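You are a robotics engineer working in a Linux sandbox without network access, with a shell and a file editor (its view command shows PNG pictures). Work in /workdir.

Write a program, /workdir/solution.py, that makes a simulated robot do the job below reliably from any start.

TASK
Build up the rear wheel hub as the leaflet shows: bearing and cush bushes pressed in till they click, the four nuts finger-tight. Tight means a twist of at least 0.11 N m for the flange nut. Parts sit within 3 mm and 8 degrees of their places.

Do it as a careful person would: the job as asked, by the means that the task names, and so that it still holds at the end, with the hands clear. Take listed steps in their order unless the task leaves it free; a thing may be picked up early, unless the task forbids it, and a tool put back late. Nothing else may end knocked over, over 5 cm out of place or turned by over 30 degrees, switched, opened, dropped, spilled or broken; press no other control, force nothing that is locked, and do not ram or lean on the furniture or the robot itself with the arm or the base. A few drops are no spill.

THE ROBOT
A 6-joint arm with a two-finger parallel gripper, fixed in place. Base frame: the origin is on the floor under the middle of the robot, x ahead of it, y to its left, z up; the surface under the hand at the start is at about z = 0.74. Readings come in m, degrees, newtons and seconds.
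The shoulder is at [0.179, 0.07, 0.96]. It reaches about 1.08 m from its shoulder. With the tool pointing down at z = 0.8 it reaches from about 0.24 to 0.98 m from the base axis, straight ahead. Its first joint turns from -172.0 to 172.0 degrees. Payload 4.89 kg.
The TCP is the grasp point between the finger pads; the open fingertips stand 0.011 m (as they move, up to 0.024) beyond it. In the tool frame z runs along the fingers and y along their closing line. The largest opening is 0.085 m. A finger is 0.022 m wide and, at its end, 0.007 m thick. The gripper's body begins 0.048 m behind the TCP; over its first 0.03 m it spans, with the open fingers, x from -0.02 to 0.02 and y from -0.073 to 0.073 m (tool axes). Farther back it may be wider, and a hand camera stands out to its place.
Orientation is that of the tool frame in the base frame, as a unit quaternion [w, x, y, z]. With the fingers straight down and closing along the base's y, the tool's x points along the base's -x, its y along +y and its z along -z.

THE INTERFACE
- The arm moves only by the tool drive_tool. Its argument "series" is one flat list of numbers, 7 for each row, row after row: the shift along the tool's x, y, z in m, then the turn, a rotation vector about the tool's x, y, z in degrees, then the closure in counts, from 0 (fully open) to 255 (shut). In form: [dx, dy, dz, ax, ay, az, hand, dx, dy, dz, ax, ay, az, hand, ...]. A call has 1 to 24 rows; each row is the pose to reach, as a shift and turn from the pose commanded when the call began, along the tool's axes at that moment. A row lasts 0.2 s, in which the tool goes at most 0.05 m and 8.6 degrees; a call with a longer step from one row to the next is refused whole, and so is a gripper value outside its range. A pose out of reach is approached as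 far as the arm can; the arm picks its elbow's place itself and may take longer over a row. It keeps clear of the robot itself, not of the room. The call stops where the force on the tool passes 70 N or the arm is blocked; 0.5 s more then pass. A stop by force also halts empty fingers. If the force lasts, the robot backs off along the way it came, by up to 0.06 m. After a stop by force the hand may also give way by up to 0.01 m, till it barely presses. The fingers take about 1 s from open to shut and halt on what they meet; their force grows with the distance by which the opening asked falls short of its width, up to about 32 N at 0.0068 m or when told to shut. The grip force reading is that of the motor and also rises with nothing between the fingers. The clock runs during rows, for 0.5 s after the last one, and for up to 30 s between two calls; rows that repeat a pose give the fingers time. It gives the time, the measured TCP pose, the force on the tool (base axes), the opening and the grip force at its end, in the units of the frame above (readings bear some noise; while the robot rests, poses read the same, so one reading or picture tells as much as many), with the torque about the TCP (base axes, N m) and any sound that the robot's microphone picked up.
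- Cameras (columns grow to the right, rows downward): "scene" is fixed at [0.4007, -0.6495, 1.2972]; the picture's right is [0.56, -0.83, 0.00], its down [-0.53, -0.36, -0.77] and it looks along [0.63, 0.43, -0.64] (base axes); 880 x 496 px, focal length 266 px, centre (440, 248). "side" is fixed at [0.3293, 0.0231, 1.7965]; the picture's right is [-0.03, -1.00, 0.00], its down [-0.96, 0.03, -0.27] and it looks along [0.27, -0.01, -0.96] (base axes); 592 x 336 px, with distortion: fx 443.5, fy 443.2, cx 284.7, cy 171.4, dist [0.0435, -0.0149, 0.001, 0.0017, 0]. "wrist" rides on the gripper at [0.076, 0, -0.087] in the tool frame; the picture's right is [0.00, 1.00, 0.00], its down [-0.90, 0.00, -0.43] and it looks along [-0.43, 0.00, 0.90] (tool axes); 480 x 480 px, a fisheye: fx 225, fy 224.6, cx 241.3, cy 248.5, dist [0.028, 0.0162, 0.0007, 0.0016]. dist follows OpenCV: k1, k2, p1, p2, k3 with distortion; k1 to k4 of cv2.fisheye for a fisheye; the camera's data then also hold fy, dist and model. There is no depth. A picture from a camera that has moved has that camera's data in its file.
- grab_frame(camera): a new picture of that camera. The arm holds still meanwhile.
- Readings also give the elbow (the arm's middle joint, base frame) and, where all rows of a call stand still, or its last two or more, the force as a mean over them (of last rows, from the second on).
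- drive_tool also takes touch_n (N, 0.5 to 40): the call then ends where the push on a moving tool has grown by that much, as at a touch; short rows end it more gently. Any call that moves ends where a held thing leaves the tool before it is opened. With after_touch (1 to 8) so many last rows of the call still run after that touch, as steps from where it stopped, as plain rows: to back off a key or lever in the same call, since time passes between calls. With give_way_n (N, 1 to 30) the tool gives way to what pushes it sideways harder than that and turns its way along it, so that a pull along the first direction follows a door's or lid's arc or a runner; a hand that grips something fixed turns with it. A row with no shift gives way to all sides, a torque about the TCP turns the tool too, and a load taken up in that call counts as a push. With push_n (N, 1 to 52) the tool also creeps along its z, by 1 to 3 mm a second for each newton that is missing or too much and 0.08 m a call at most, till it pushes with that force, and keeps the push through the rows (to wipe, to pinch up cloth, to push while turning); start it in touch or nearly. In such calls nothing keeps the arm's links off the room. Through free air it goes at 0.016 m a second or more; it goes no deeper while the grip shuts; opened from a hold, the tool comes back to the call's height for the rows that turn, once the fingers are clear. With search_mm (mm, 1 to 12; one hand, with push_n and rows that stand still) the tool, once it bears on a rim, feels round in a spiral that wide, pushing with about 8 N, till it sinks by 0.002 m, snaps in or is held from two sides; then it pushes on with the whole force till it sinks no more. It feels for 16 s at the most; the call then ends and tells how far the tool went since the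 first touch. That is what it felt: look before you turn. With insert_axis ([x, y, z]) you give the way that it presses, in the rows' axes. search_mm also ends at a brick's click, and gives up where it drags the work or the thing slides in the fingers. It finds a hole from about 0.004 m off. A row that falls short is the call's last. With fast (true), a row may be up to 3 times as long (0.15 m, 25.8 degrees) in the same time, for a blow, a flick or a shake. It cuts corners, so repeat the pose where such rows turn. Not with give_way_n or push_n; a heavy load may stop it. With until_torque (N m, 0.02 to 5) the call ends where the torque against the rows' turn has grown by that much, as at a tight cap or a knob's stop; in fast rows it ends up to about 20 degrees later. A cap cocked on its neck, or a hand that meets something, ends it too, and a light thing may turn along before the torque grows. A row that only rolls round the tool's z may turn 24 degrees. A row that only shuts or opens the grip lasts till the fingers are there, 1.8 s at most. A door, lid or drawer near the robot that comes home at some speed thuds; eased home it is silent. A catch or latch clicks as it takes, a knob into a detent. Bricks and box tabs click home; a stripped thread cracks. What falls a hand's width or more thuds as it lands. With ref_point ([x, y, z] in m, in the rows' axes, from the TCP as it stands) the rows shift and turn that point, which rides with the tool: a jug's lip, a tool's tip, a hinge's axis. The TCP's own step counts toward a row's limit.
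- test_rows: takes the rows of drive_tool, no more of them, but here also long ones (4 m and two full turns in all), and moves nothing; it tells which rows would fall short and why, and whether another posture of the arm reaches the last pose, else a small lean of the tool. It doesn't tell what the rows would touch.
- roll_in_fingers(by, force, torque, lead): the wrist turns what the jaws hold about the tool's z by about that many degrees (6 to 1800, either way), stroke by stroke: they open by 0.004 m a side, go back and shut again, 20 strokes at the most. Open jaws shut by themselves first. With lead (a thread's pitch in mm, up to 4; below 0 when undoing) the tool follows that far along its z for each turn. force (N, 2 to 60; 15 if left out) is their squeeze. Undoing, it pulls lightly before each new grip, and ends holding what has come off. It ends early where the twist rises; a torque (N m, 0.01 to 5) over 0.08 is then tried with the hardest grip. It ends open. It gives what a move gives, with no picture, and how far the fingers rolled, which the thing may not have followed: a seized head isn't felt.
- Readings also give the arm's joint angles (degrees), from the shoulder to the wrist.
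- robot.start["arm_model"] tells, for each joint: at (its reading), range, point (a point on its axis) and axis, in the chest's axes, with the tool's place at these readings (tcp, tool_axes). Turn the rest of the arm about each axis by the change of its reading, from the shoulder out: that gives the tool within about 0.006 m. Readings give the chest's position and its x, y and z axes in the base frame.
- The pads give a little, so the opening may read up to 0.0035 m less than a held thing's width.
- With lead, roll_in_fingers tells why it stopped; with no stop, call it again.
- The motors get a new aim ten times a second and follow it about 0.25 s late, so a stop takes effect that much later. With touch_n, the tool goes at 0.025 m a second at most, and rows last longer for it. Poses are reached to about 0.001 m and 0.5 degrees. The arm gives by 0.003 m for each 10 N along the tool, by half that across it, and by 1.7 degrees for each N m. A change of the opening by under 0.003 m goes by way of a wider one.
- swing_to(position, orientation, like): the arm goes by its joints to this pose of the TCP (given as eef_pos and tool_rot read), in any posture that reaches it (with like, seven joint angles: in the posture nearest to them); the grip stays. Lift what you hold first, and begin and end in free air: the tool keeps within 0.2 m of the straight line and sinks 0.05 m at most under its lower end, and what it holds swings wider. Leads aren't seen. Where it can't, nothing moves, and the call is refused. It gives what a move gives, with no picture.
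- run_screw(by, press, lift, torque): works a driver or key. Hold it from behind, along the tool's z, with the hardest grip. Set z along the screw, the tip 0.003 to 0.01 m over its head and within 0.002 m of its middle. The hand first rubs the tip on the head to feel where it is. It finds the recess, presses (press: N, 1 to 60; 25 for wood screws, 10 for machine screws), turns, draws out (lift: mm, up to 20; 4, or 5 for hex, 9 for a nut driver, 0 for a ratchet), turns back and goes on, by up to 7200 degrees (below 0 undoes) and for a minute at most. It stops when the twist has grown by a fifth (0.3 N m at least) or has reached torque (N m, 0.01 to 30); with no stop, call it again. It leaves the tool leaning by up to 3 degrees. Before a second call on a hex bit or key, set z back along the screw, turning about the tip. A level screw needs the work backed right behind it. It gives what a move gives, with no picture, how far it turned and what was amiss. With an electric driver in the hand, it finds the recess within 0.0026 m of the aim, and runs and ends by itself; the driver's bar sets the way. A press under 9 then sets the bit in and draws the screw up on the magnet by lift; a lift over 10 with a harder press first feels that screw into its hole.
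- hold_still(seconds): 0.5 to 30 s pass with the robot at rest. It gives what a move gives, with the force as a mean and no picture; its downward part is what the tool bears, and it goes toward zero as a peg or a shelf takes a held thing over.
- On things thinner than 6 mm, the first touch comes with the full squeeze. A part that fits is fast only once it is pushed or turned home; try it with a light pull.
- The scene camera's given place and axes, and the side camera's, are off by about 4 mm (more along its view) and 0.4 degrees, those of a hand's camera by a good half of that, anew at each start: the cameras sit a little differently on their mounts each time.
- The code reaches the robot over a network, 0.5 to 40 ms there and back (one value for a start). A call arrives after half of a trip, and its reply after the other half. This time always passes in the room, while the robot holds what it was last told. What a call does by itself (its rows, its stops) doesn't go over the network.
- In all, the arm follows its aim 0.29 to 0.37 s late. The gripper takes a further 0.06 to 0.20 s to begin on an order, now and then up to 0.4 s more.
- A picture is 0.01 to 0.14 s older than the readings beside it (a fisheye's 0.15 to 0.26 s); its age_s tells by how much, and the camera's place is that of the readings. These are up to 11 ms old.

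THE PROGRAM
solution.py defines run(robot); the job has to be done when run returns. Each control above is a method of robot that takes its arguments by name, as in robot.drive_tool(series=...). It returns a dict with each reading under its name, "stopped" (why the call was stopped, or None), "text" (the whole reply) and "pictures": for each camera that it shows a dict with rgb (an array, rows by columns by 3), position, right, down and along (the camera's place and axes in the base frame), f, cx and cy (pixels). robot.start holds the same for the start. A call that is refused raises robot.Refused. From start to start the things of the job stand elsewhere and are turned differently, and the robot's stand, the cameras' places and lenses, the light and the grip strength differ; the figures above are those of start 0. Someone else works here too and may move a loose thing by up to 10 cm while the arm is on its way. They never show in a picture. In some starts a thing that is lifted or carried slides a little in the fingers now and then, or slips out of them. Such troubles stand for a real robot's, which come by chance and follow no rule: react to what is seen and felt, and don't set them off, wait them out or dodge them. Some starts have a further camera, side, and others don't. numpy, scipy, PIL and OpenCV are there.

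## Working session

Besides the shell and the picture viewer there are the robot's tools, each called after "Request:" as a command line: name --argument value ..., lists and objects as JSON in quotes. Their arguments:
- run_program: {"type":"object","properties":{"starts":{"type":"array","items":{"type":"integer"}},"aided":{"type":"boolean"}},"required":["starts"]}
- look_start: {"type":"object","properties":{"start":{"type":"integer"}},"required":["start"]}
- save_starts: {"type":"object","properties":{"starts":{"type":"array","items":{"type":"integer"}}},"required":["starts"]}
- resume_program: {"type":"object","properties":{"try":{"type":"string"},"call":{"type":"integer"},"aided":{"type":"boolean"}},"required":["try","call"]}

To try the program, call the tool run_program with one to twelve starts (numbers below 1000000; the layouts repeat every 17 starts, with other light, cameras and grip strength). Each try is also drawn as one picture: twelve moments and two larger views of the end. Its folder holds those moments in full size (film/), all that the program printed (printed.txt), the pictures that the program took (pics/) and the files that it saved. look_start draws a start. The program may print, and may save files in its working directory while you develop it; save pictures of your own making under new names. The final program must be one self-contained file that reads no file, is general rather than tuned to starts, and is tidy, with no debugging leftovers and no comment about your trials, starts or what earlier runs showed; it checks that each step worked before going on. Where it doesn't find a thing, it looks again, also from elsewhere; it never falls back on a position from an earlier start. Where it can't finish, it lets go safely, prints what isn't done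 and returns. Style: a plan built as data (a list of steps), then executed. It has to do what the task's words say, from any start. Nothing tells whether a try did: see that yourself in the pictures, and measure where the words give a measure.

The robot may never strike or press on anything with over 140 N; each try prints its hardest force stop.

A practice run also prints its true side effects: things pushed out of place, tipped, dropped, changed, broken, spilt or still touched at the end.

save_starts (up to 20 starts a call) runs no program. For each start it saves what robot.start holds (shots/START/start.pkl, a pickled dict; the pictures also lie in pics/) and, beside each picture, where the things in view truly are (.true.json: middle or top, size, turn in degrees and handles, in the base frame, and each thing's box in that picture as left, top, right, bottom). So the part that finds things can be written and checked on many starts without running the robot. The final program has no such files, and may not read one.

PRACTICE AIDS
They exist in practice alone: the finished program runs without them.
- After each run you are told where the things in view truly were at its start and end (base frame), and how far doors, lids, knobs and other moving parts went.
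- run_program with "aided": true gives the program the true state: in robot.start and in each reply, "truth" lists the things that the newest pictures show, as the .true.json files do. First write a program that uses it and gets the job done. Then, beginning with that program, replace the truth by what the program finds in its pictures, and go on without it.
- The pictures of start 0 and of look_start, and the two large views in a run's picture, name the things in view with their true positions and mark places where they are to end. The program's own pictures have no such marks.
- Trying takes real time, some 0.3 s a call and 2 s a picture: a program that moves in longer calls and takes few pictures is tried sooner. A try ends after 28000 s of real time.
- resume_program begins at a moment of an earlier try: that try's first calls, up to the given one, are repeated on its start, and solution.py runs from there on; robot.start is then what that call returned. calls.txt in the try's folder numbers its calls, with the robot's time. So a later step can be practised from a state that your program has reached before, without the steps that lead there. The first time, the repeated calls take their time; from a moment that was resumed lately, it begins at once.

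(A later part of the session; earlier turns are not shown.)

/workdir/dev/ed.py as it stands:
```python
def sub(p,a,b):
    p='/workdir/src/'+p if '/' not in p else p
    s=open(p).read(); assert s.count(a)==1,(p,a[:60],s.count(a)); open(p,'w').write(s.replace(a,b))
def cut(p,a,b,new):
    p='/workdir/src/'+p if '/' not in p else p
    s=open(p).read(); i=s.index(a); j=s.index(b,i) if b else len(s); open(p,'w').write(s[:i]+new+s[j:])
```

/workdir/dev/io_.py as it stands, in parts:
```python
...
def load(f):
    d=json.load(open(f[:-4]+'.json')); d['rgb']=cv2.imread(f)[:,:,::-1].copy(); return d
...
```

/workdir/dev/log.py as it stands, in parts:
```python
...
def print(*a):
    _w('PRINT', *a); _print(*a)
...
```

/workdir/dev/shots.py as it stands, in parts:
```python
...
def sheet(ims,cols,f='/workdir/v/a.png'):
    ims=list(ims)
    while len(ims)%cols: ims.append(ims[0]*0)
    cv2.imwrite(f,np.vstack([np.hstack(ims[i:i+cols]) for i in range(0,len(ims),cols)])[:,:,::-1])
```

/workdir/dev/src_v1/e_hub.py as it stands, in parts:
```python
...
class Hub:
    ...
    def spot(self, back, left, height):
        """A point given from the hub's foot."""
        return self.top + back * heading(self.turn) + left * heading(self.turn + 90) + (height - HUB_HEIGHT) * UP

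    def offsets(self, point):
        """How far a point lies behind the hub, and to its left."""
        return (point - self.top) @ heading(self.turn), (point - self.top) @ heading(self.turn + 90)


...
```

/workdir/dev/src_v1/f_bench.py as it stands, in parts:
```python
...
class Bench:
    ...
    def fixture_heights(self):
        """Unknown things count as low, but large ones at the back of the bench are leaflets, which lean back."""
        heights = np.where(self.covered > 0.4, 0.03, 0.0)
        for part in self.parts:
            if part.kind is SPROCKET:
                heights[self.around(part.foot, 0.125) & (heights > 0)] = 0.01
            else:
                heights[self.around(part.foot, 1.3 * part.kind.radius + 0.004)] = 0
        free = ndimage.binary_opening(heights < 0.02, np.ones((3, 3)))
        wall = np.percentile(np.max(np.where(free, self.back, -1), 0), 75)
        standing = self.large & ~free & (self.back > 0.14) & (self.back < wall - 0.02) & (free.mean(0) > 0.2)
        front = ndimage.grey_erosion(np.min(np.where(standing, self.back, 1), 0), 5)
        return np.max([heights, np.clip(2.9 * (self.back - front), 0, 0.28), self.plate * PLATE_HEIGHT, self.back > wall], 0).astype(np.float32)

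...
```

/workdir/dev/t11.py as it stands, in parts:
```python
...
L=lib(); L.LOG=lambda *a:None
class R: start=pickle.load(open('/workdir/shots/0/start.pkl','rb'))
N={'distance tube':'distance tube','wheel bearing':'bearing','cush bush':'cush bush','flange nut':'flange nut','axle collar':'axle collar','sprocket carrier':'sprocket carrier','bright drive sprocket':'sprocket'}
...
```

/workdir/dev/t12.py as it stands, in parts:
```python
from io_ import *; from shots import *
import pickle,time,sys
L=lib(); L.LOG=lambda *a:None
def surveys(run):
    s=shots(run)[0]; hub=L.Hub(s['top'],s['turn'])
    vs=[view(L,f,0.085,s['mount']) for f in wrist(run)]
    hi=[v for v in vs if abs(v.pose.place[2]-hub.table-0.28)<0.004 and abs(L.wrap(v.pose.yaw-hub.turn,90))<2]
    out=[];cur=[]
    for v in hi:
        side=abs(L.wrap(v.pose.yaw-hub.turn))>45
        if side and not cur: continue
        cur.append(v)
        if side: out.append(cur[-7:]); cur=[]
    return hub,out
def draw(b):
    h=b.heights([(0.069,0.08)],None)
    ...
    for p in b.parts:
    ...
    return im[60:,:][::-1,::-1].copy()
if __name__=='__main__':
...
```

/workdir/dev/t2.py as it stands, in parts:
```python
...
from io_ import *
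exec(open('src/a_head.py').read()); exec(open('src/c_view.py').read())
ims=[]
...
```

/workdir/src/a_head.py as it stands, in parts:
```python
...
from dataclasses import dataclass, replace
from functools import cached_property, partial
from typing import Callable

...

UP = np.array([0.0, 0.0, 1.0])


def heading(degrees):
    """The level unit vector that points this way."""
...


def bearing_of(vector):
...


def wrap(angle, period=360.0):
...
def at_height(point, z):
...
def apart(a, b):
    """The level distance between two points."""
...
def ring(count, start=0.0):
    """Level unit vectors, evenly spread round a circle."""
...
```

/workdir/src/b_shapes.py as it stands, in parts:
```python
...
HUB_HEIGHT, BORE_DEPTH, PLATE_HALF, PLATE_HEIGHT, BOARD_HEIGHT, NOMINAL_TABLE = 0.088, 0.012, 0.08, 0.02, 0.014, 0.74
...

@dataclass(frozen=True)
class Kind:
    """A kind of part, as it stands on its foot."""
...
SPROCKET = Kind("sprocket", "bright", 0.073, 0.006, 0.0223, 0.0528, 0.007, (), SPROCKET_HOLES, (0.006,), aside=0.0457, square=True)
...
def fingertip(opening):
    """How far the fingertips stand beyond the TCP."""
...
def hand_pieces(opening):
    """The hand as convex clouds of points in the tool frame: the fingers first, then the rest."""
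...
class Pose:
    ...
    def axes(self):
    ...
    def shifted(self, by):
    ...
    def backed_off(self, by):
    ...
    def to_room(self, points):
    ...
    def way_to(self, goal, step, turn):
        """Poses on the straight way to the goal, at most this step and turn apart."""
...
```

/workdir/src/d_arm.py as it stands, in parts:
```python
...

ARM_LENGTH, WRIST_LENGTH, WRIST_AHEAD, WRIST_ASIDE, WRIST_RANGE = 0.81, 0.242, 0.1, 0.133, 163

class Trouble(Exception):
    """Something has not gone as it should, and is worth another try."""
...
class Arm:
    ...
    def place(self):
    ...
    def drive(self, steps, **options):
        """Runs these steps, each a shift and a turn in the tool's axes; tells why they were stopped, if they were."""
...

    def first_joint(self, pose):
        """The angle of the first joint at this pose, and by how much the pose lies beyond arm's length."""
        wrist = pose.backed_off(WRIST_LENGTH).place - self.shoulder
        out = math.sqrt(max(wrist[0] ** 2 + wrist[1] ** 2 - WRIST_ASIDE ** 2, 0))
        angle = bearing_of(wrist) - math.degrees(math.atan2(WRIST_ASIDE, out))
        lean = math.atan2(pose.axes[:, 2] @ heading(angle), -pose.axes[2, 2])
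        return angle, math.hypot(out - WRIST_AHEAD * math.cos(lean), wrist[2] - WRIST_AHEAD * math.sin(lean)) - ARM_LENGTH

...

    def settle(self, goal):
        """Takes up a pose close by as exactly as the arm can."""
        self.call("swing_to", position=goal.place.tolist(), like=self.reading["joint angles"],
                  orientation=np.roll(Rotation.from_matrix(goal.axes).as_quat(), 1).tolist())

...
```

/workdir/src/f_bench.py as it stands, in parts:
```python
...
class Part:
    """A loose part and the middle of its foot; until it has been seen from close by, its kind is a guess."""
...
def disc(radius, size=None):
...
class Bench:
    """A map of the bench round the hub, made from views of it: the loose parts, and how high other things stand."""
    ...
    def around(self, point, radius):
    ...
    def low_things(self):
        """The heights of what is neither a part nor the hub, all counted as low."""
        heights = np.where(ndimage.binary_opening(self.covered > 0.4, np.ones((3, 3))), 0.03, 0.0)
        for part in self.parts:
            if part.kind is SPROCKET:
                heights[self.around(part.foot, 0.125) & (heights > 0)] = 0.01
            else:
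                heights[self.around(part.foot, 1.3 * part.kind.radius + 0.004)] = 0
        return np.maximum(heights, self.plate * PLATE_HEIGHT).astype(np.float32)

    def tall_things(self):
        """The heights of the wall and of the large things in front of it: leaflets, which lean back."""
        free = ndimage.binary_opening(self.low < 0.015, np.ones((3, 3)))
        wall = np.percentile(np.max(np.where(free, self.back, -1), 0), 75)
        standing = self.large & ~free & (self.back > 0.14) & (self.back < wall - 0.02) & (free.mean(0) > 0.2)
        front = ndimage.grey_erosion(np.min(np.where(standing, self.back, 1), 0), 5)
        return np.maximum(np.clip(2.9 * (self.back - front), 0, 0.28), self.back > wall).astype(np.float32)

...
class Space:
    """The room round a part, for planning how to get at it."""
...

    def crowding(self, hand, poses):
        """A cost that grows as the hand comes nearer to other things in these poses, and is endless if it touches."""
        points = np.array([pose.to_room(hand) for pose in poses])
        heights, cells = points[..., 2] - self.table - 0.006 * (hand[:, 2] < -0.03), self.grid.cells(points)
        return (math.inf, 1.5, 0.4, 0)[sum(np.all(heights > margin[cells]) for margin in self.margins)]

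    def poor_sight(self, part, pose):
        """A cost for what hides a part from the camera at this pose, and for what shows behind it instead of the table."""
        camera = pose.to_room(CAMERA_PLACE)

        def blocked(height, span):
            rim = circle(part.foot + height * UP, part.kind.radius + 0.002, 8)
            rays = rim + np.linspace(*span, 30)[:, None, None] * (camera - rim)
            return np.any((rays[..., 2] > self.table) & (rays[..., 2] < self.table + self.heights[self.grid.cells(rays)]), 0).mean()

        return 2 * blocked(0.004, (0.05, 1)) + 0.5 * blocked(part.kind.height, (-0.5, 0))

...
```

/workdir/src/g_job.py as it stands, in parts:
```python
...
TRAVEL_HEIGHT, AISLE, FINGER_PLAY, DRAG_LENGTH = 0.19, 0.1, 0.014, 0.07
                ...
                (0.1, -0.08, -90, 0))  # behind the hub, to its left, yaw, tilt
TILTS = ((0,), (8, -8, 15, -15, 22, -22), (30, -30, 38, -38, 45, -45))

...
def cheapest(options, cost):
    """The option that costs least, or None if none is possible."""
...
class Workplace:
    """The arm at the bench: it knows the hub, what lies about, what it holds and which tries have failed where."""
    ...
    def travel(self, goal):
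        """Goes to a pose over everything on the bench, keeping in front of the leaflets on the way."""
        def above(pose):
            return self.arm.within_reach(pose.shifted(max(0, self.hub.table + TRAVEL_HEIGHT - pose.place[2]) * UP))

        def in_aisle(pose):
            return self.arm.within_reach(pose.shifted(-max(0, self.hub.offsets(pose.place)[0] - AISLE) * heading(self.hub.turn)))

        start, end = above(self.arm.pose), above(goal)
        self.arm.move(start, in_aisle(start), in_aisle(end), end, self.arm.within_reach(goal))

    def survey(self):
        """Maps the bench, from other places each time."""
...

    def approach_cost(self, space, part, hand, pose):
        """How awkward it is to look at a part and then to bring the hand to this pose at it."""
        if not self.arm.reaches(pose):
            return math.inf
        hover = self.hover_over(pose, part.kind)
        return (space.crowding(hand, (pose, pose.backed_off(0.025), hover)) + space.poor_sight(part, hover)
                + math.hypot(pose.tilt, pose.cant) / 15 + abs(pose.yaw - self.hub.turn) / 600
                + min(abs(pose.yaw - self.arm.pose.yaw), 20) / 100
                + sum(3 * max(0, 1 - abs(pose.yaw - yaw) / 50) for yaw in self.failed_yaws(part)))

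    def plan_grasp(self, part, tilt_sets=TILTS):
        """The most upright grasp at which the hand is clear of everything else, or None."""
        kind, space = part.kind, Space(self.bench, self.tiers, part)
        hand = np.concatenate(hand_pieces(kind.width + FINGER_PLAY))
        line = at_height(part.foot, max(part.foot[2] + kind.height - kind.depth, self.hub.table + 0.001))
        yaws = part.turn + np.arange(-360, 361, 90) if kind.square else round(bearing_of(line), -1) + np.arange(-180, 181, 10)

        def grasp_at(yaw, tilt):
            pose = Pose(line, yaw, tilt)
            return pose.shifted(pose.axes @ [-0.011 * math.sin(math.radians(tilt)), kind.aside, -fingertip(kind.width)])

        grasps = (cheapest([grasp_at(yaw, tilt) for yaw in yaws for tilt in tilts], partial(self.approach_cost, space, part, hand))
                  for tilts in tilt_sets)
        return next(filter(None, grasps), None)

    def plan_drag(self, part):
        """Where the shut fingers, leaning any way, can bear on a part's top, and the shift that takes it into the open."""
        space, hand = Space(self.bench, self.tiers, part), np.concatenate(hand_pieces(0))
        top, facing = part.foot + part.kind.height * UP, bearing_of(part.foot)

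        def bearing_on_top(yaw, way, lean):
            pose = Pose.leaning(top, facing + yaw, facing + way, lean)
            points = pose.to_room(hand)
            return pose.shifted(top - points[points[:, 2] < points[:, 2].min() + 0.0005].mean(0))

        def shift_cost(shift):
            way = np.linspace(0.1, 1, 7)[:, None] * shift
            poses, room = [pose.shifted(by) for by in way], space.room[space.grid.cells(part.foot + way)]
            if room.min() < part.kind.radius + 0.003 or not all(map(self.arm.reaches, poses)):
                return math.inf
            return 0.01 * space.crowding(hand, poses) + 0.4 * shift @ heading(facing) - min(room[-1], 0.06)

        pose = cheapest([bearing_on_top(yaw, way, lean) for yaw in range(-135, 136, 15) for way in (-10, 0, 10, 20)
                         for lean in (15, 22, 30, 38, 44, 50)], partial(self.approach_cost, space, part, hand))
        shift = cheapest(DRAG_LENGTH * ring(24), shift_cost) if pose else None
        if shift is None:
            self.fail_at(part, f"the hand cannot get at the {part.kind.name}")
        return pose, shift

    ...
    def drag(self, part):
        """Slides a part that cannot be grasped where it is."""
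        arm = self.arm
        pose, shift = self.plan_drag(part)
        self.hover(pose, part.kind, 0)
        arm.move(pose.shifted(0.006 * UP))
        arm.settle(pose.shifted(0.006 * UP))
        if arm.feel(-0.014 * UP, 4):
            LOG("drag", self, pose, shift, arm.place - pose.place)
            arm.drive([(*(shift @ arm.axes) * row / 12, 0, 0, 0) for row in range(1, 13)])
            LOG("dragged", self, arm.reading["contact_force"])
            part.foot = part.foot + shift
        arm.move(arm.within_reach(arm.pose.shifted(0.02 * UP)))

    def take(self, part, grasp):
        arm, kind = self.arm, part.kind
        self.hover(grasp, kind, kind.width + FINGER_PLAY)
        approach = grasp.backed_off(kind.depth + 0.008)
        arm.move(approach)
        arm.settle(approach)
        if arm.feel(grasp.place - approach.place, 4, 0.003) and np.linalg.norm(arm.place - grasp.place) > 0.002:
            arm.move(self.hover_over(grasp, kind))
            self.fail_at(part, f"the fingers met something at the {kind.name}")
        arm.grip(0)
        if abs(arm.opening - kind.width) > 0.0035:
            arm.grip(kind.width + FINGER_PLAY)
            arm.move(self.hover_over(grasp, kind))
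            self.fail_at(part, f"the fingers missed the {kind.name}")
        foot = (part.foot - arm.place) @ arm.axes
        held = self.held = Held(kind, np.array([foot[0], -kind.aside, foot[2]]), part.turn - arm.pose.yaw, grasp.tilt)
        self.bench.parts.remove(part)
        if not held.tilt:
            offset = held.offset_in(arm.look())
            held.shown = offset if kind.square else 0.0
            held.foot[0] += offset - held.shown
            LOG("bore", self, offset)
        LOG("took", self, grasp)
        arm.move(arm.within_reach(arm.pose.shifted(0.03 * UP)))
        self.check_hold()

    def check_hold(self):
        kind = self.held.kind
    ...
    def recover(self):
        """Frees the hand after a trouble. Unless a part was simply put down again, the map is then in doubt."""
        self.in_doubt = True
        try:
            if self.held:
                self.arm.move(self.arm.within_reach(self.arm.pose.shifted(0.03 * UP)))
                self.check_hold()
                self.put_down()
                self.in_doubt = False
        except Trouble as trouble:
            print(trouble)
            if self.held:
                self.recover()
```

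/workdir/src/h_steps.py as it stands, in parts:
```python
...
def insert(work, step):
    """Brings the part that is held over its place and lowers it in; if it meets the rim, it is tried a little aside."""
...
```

View /workdir/v/a.png

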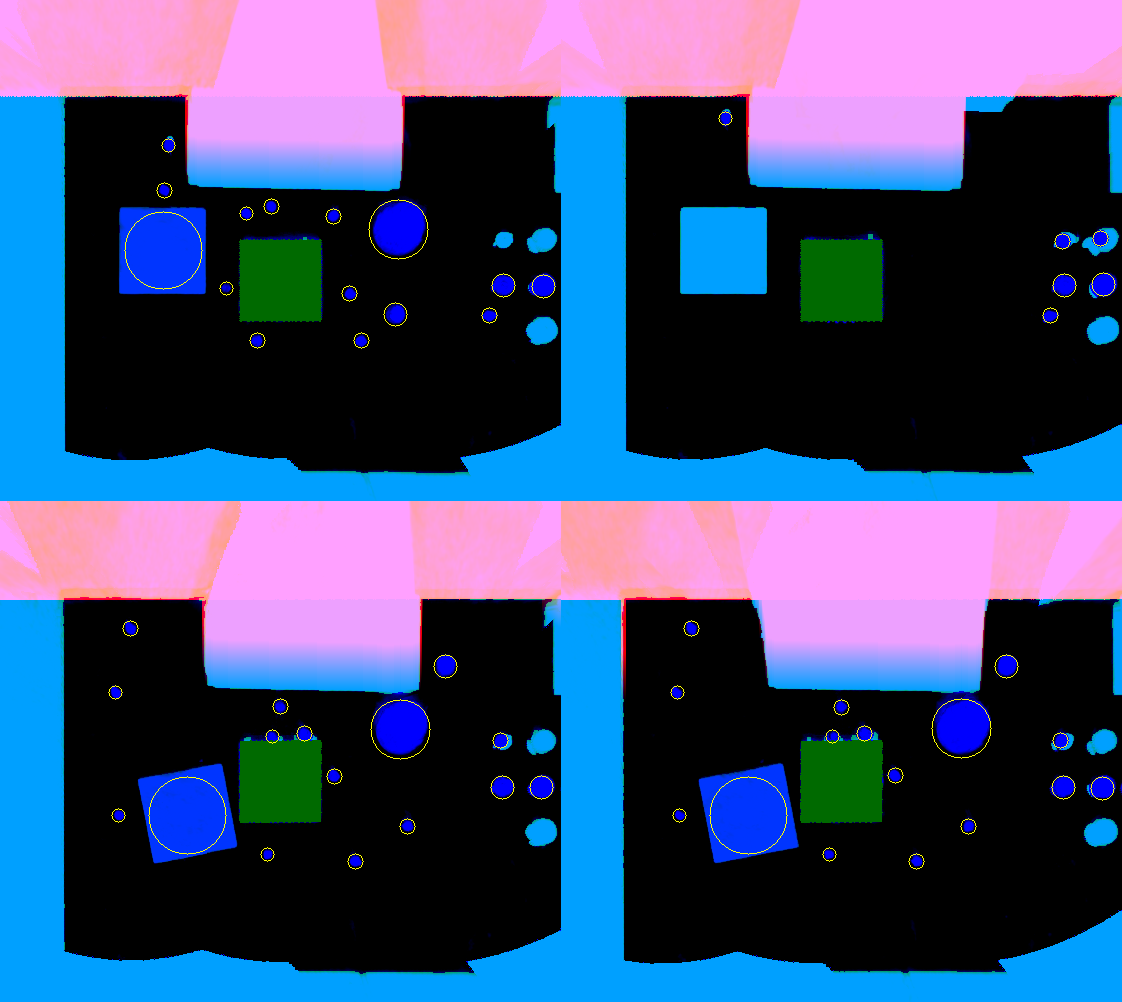

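```bash
cd /workdir && cp -r src dev/src_v2 && python3 - <<'E'
import sys; sys.path.insert(0,'dev')
from ed import *
sub('a_head.py','from functools import cached_property, partial','from functools import cached_property, lru_cache, partial')
sub('b_shapes.py','''@dataclass
class Pose:''','''@lru_cache
def hand_cloud(opening):
    return np.concatenate(hand_pieces(opening))


@dataclass
class Pose:''')
sub('d_arm.py','0.81, 0.242, 0.1, 0.133, 163','0.812, 0.242, 0.1, 0.133, 171\nHOUSING = 0.05 * np.concatenate([ring(8), 0.7 * (ring(8) - UP), [-UP]])')
cut('d_arm.py','    def first_joint','    def settle','''    def posture(self, pose):
        """The wrist's three corners at this pose, from the hand to the forearm, and how far the hand is rolled."""
        wrist, (across, _, along) = pose.backed_off(WRIST_LENGTH).place, pose.axes.T
        plane = bearing_of(wrist - self.shoulder) - math.degrees(math.asin(min(1, WRIST_ASIDE / apart(wrist, self.shoulder))))
        left = heading(plane + 90)
        ahead = np.cross(along, left) / math.sqrt(1 - (along @ left) ** 2)
        roll = math.degrees(math.atan2(across @ np.cross(along, ahead), -across @ ahead))
        corners = wrist - np.cumsum([0 * UP, WRIST_AHEAD * ahead, WRIST_ASIDE * left], 0)
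        return corners, pose.yaw - plane + wrap(roll - pose.yaw + plane)

    def reaches(self, pose):
        corners, roll = self.posture(pose)
        return math.dist(corners[2], self.shoulder) <= ARM_LENGTH and abs(roll) <= WRIST_RANGE

    def within_reach(self, pose):
        """The pose, drawn in toward the shoulder as far as needed."""
        stretch = self.posture(pose)[0][2] - self.shoulder
        return pose.shifted(-1.15 * max(0, np.linalg.norm(stretch) - ARM_LENGTH) * heading(bearing_of(stretch)))

    def cloud(self, pose, opening):
        """Points on the hand, the wrist and the forearm at this pose; all but the fingers are set low, as a margin."""
        hand, (first, second, third) = hand_cloud(opening), self.posture(pose)[0]
        spine = np.concatenate([np.linspace(1.15 * first - 0.15 * second, second, 4), np.linspace(second, 1.1 * third - 0.1 * second, 5),
                                np.linspace(third, 0.7 * third + 0.3 * self.shoulder, 6)])
        return np.concatenate([pose.to_room(hand) - 0.006 * (hand[:, 2:] < -0.03) * UP, (spine[:, None] + HOUSING).reshape(-1, 3)])

    def move(self, *goals, step=0.047):
        """Goes through free air on straight lines, as far as they are within reach, and comes to rest."""
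        poses = [self.pose]
        for start, goal in zip((self.pose, *goals), goals):
            for pose in start.way_to(goal, step, 7.8):
                poses += poses[-1].way_to(self.within_reach(pose), step + 0.001, 8.1)
        poses = poses[1:] + poses[-1:]
        for first in range(0, len(poses), 22):
            rows = poses[first:first + 22]
            if self.drive(map(self.step_to, rows)) or math.dist(self.place, rows[-1].place) > 0.02:
                raise Trouble(f"the arm was stopped: {self.reading['stopped'] or 'it fell short'}")

''')
cut('f_bench.py','    def crowding','    def poor_sight','''    def crowding(self, clouds):
        """A cost that grows as these clouds of points come nearer to other things, and is endless if they touch."""
        points = np.concatenate(clouds)
        heights, cells = points[:, 2] - self.table, self.grid.cells(points)
        return (math.inf, 1.5, 0.4, 0)[sum(np.all(heights > margin[cells]) for margin in self.margins)]

''')
cut('f_bench.py','        heights = np.where(ndimage.binary_opening(self.covered','    def tall_things','''        heights = np.where(self.covered > 0.4, 0.03, 0.0)
        for part in self.parts:
            if part.kind is SPROCKET:
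                heights[self.around(part.foot, 0.125) & (heights > 0)] = 0.01
            else:
                heights[self.around(part.foot, 1.3 * part.kind.radius + 0.004)] = 0
        return np.maximum(heights * ndimage.binary_opening(heights, disc(3)), self.plate * PLATE_HEIGHT).astype(np.float32)

''')
sub('g_job.py','(30, -30, 38, -38, 45, -45))','(30, -30, 38, -38, 45, -45), (-50, -55, -60))')
cut('g_job.py','        def above(pose)','    def survey','''        def above(pose):
            return pose.shifted(max(0, self.hub.table + TRAVEL_HEIGHT - pose.place[2]) * UP)

        def in_aisle(pose):
            return pose.shifted(-max(0, self.hub.offsets(pose.place)[0] - AISLE) * heading(self.hub.turn))

        start, end = above(self.arm.pose), above(goal)
        self.arm.move(start, in_aisle(start), in_aisle(end), end, goal)

''')
sub('g_job.py','def approach_cost(self, space, part, hand, pose)','def approach_cost(self, space, part, opening, pose)')
sub('g_job.py','''        return (space.crowding(hand, (pose, pose.backed_off(0.025), hover)) + space.poor_sight(part, hover)
''','''        return (space.crowding([self.arm.cloud(each, opening) for each in (pose, pose.backed_off(0.025), hover)])
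                + space.poor_sight(part, hover)
''')
sub('g_job.py','''        hand = np.concatenate(hand_pieces(kind.width + FINGER_PLAY))
''','')
sub('g_job.py','''        grasps = (cheapest([grasp_at(yaw, tilt) for yaw in yaws for tilt in tilts], partial(self.approach_cost, space, part, hand))
                  for tilts in tilt_sets)
''','''        cost = partial(self.approach_cost, space, part, kind.width + FINGER_PLAY)
        grasps = (cheapest([grasp_at(yaw, tilt) for yaw in yaws for tilt in tilts], cost) for tilts in tilt_sets)
''')
sub('g_job.py','space, hand = Space(self.bench, self.tiers, part), np.concatenate(hand_pieces(0))','space = Space(self.bench, self.tiers, part)')
sub('g_job.py','points = pose.to_room(hand)','points = pose.to_room(hand_cloud(0))')
sub('g_job.py','0.01 * space.crowding(hand, poses)','0.01 * space.crowding([self.arm.cloud(each, 0) for each in poses])')
sub('g_job.py','partial(self.approach_cost, space, part, hand))\n        shift','partial(self.approach_cost, space, part, 0))\n        shift')
sub('g_job.py','arm.move(arm.within_reach(arm.pose.shifted(0.02 * UP)))','arm.move(arm.pose.shifted(0.02 * UP))')
sub('g_job.py','        arm.move(arm.within_reach(arm.pose.shifted(0.03 * UP)))\n        self.check_hold()\n\n    def check_hold','        arm.move(arm.pose.shifted(0.03 * UP))\n        self.check_hold()\n\n    def check_hold')
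sub('g_job.py','self.arm.move(self.arm.within_reach(self.arm.pose.shifted(0.03 * UP)))','self.arm.move(self.arm.pose.shifted(0.03 * UP))')
E
cat > dev/t13.py <<'E'
from t12 import *
class R: start=pickle.load(open('/workdir/shots/0/start.pkl','rb'))
ims=[]
for run in sys.argv[2:]:
    hub,S=surveys(run); w=L.Workplace(R); w.hub=hub; w.bench=b=L.Bench(hub,S[0]); b.parts=[]
    kind=getattr(L,sys.argv[1])
    im=draw(b)
    hh=b.heights(w.tiers,None)
    t=time.time()
    for back in np.arange(0.1,0.37,0.03):
        for left in np.arange(-0.42,0.43,0.03):
            p=L.Part(kind,hub.spot(back,left,0))
            if hh[b.around(p.foot,kind.radius+0.01)].max()>0: continue
            g=w.plan_grasp(p)
            if g is not None: col=(0,255,0) if g.tilt==0 else (255,255,0) if abs(g.tilt)<46 else (255,140,0); txt='%d'%g.tilt
            else:
                try: w.plan_drag(p); col=(255,255,255); txt='D'
                except L.Trouble: col=(255,0,0); txt='X'
                w.failures=[]
            c=b.grid.cells(p.foot); cv2.putText(im,txt,(560-int(c[1])-7,560-int(c[0])+3),0,0.25,col,1)
    print(run,time.time()-t)
    ims.append(cv2.resize(im[60:330],None,fx=2,fy=2))
sheet(ims,1)
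E
cd dev && time python3 t13.py NUT 027_start78 027_start79
```

```text
027_start78 68.49935674667358
027_start79 76.24301338195801
real	2m54.515s
user	2m51.389s
sys	0m2.455s
```

View /workdir/v/a.png

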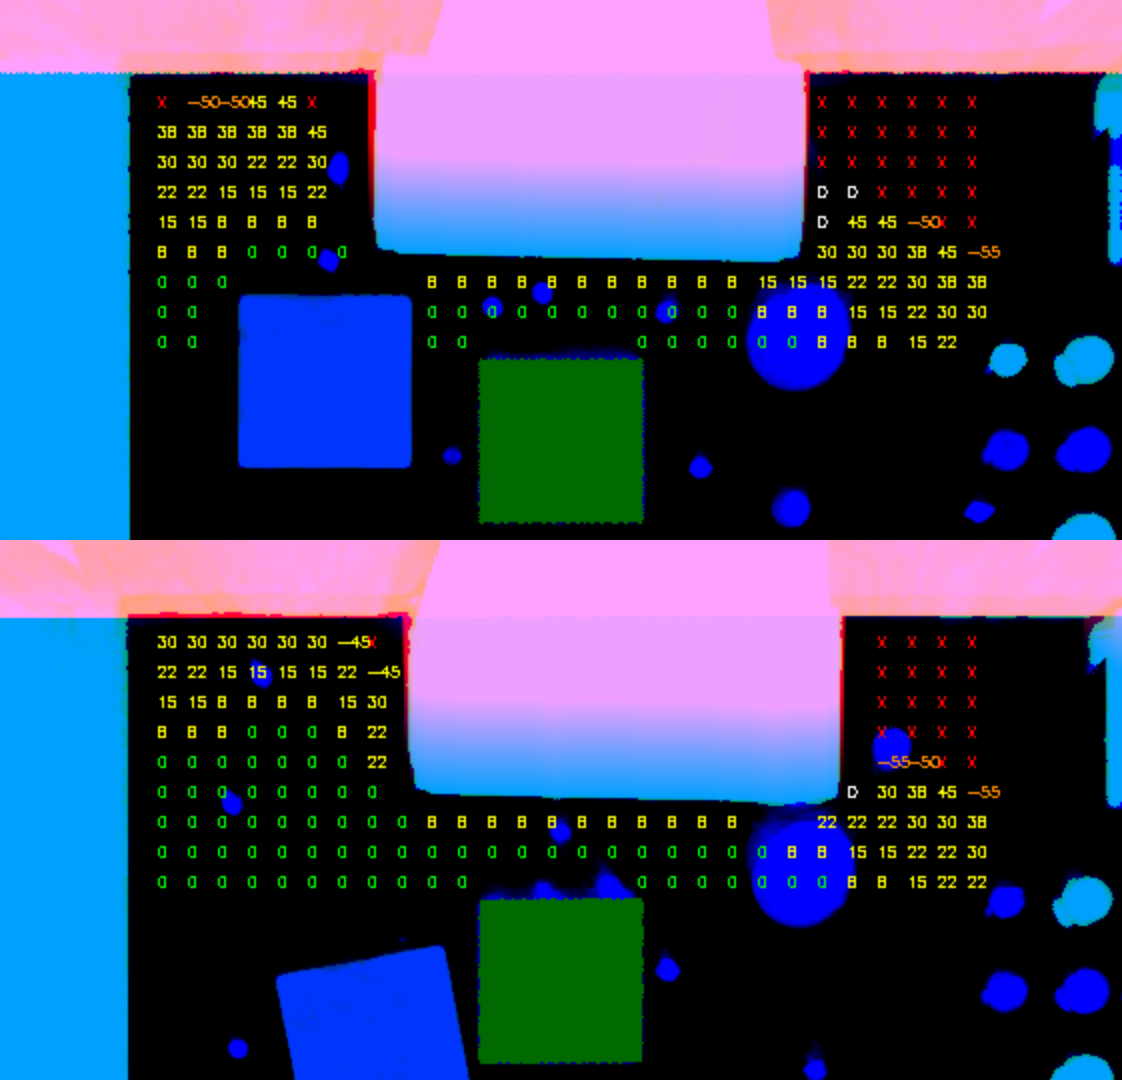

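```bash
cd /workdir/dev && cat > t14.py <<'E'
from t12 import *
import math
class R: start=pickle.load(open('/workdir/shots/0/start.pkl','rb'))
for run,kind,xy in (('027_start79',L.BEARING,(1.089,0.239)),('027_start78',L.NUT,(0.846,-0.686))):
    hub,S=surveys(run); w=L.Workplace(R); w.hub=hub; w.bench=b=L.Bench(hub,S[0])
    if kind is L.NUT: b.parts=[]; part=L.Part(kind,np.array([*xy,hub.table]))
    else: part=min(b.parts,key=lambda p:L.apart(p.foot,xy))
    print(part, hub.offsets(part.foot), w.plan_grasp(part))
    try: print(w.plan_drag(part))
    except L.Trouble as e: print(e)
    sp=L.Space(b,w.tiers,part); op=kind.width+L.FINGER_PLAY; n=len(L.hand_cloud(op))
    line = L.at_height(part.foot, max(part.foot[2] + kind.height - kind.depth, hub.table + 0.001))
    f=L.bearing_of(line)
    for tilt in (30,38,42,45,48,-38,-45,-50,-55,-60,-65):
        row=[]
        for way in range(-40,41,8):
            yaw=f+way if tilt>0 else f+way-180*np.sign(way+7)
            pose=L.Pose(line,yaw,tilt); pose=pose.shifted(pose.axes @ [-0.011 * math.sin(math.radians(tilt)), 0, -L.fingertip(kind.width)])
            c,roll=w.arm.posture(pose); P=w.arm.cloud(pose,op); d=P[:,2]-hub.table-sp.margins[0][sp.grid.cells(P)]
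            row.append('%4d%s%4d/%-4d'%(1000*(math.dist(c[2],w.arm.shoulder)-0.812),'R' if abs(roll)>171 else ' ',max(-99,1000*d[:n].min()),max(-99,1000*d[n:].min())))
        print('%3d'%tilt,'|'.join(row))
E
python3 t14.py
```

```text
Part(kind=Kind(name='bearing', colour='blue', radius=0.0185, height=0.012, bore=0.0064, width=0.037, depth=0.0065, body=((0.0185, 0), (0.0185, 0.012)), marks=(), mark_heights=(), aside=0.0, square=False), foot=array([1.0892, 0.2402, 0.74  ]), turn=np.float64(0.0), known=False) (np.float64(0.2291911387203628), np.float64(-0.33079811870344916)) None
(Pose(place=array([1.086 , 0.2276, 0.7761]), yaw=132.43604310921282, tilt=-9.519366084383172, cant=-43.16525704933587), array([-0.035 , -0.0606,  0.    ]))
 30   51  -99/15  |  41  -99/62  |  33  -99/96  |  27  -99/109 |  23  -99/109 |  21  -99/109 |  21  -99/110 |  24  -99/112 |  29  -99/116 |  36  -86/120 |  46  -69/125 
 38   37  -99/38  |  25  -99/83  |  15  -99/80  |   8  -99/79  |   3  -99/78  |   0  -99/78  |   1  -99/80  |   4  -99/82  |   9  -98/86  |  18  -74/109 |  29  -51/126 
 42   32  -99/39  |  19  -99/67  |   9  -99/64  |   0  -99/62  |  -4  -99/67  |  -7  -99/67  |  -7  -99/79  |  -3  -99/86  |   2  -86/92  |  11  -69/103 |  22  -46/110 
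 45   29  -99/37  |  16  -99/54  |   4  -99/51  |  -3  -99/70  |  -9  -99/55  | -12  -99/55  | -12  -99/66  |  -8  -99/78  |  -2  -81/85  |   6  -63/91  |  18  -40/98  
 48   27  -99/45  |  13  -99/41  |   1  -99/66  |  -7  -99/58  | -13  -99/51  | -16  -99/51  | -16  -99/53  | -13  -99/55  |  -6  -81/72  |   3  -58/77  |  15  -35/85  
-38   37  -99/38  |  25  -99/83  |  15  -99/80  |   8R -99/79  |   3R -99/78  |   0R -99/78  |   1  -99/80  |   4  -99/82  |   9  -98/86  |  18  -74/109 |  29  -51/126 
-45   29  -99/37  |  16  -99/54  |   4  -99/51  |  -3R -99/70  |  -9R -99/55  | -12R -99/55  | -12  -99/66  |  -8  -99/78  |  -2  -81/85  |   6  -63/91  |  18  -40/98  
-50   27  -99/36  |  12  -99/32  |   0  -99/57  |  -9R -99/43  | -16R -99/42  | -19R -99/42  | -18  -99/44  | -15  -99/46  |  -8  -81/63  |   1  -52/68  |  13  -29/76  
-55   27  -99/13  |  11  -99/9   |  -2  -99/29  | -12R -99/20  | -19R -99/19  | -23R -99/20  | -22  -99/21  | -18  -94/23  | -11  -71/26  |  -1  -42/45  |  11  -24/52  
-60   29  -99/-11 |  12  -99/8   |  -1  -99/2   | -12R -99/-2  | -20R -99/-3  | -24R -99/-3  | -23  -99/-2  | -19  -89/0   | -11  -61/2   |   0  -37/20  |  12  -12/27  
-65   35  -99/-36 |  17  -99/-24 |   1  -99/-21 | -10R -99/-26 | -18R -99/-27 | -22R -99/-26 | -21R -99/-26 | -16  -79/-24 |  -8  -56/-22 |   3  -27/-5  |  16  -18/1   
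Part(kind=Kind(name='flange nut', colour='brass', radius=0.009, height=0.012, bore=0.0041, width=0.015, depth=0.0065, body=((0.009, 0), (0.009, 0.002), (0.0078, 0.012)), marks=(), mark_heights=(), aside=0.0, square=False), foot=array([ 0.846 , -0.686 ,  0.7398]), turn=0.0, known=False) (np.float64(0.32269482528878063), np.float64(0.23315709426576123)) Pose(place=array([ 0.8405, -0.6708,  0.7656]), yaw=np.float64(110.0), tilt=-60, cant=0.0)
the hand cannot get at the flange nut
 30   34  -99/135 |  24  -99/132 |  16  -99/130 |  11  -99/129 |   8  -99/110 |   6  -99/76  |   8  -99/67  |  11  -99/28  |  17  -99/-12 |  25  -99/-37 |  35  -99/-71 
 38   19  -31/105 |   7  -99/102 |  -1  -99/99  |  -8  -99/98  | -12  -99/79  | -14  -99/45  | -12  -99/36  |  -8  -99/34  |  -1  -99/28  |   7  -99/9   |  19  -99/-43 
 42   13    3/89  |   1  -99/85  |  -8  -99/83  | -16  -99/81  | -20  -99/59  | -22  -99/25  | -21  -99/16  | -16  -99/9   |  -9  -99/13  |   0  -99/18  |  12  -99/-25 
 45   10    3/76  |  -2  -99/72  | -12  -99/70  | -20  -99/68  | -25  -99/46  | -27  -99/12  | -26  -99/4   | -21  -99/-2  | -14  -99/1   |  -4  -99/7   |   8  -99/-10 
 48    8    3/63  |  -5  -79/59  | -16  -99/57  | -24  -99/55  | -30  -99/33  | -32  -99/-10 | -30  -99/-14 | -25  -99/-21 | -18  -99/-16 |  -7  -99/-5  |   5  -99/-1  
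-38   19  -31/105 |   7  -99/102 |  -1  -99/99  |  -8R -99/98  | -12R -99/79  | -14R -99/45  | -12  -99/36  |  -8  -99/34  |  -1  -99/28  |   7  -99/9   |  19  -99/-43 
-45   10    3/76  |  -2  -99/72  | -12  -99/70  | -20R -99/68  | -25R -99/46  | -27R -99/12  | -26  -99/4   | -21  -99/-2  | -14  -99/1   |  -4  -99/7   |   8  -99/-10 
-50    7    3/54  |  -6  -49/50  | -18  -99/48  | -26R -99/46  | -32R -99/24  | -34R -99/-19 | -32  -99/-23 | -28  -99/-30 | -20  -99/-25 |  -9  -99/-13 |   3  -99/-5  
-55    7    4/30  |  -8    4/27  | -20  -99/25  | -30R -99/23  | -36R -99/1   | -38R -99/-42 | -36  -99/-56 | -31  -99/-53 | -22  -99/-49 | -11  -99/-43 |   1  -99/-28 
-60    9    4/6   |  -6    4/3   | -20  -99/1   | -30R -99/0   | -37R -99/-21 | -39R -99/-66 | -37  -99/-79 | -31  -99/-77 | -22  -99/-74 | -10  -99/-68 |   2  -99/-51 
-65   14   -2/-18 |  -2   -2/-21 | -17R -99/-22 | -28R -99/-23 | -35R -99/-45 | -37R -99/-90 | -35  -99/-99 | -28  -99/-99 | -18  -99/-99 |  -6  -99/-94 |   7  -99/-76 
```

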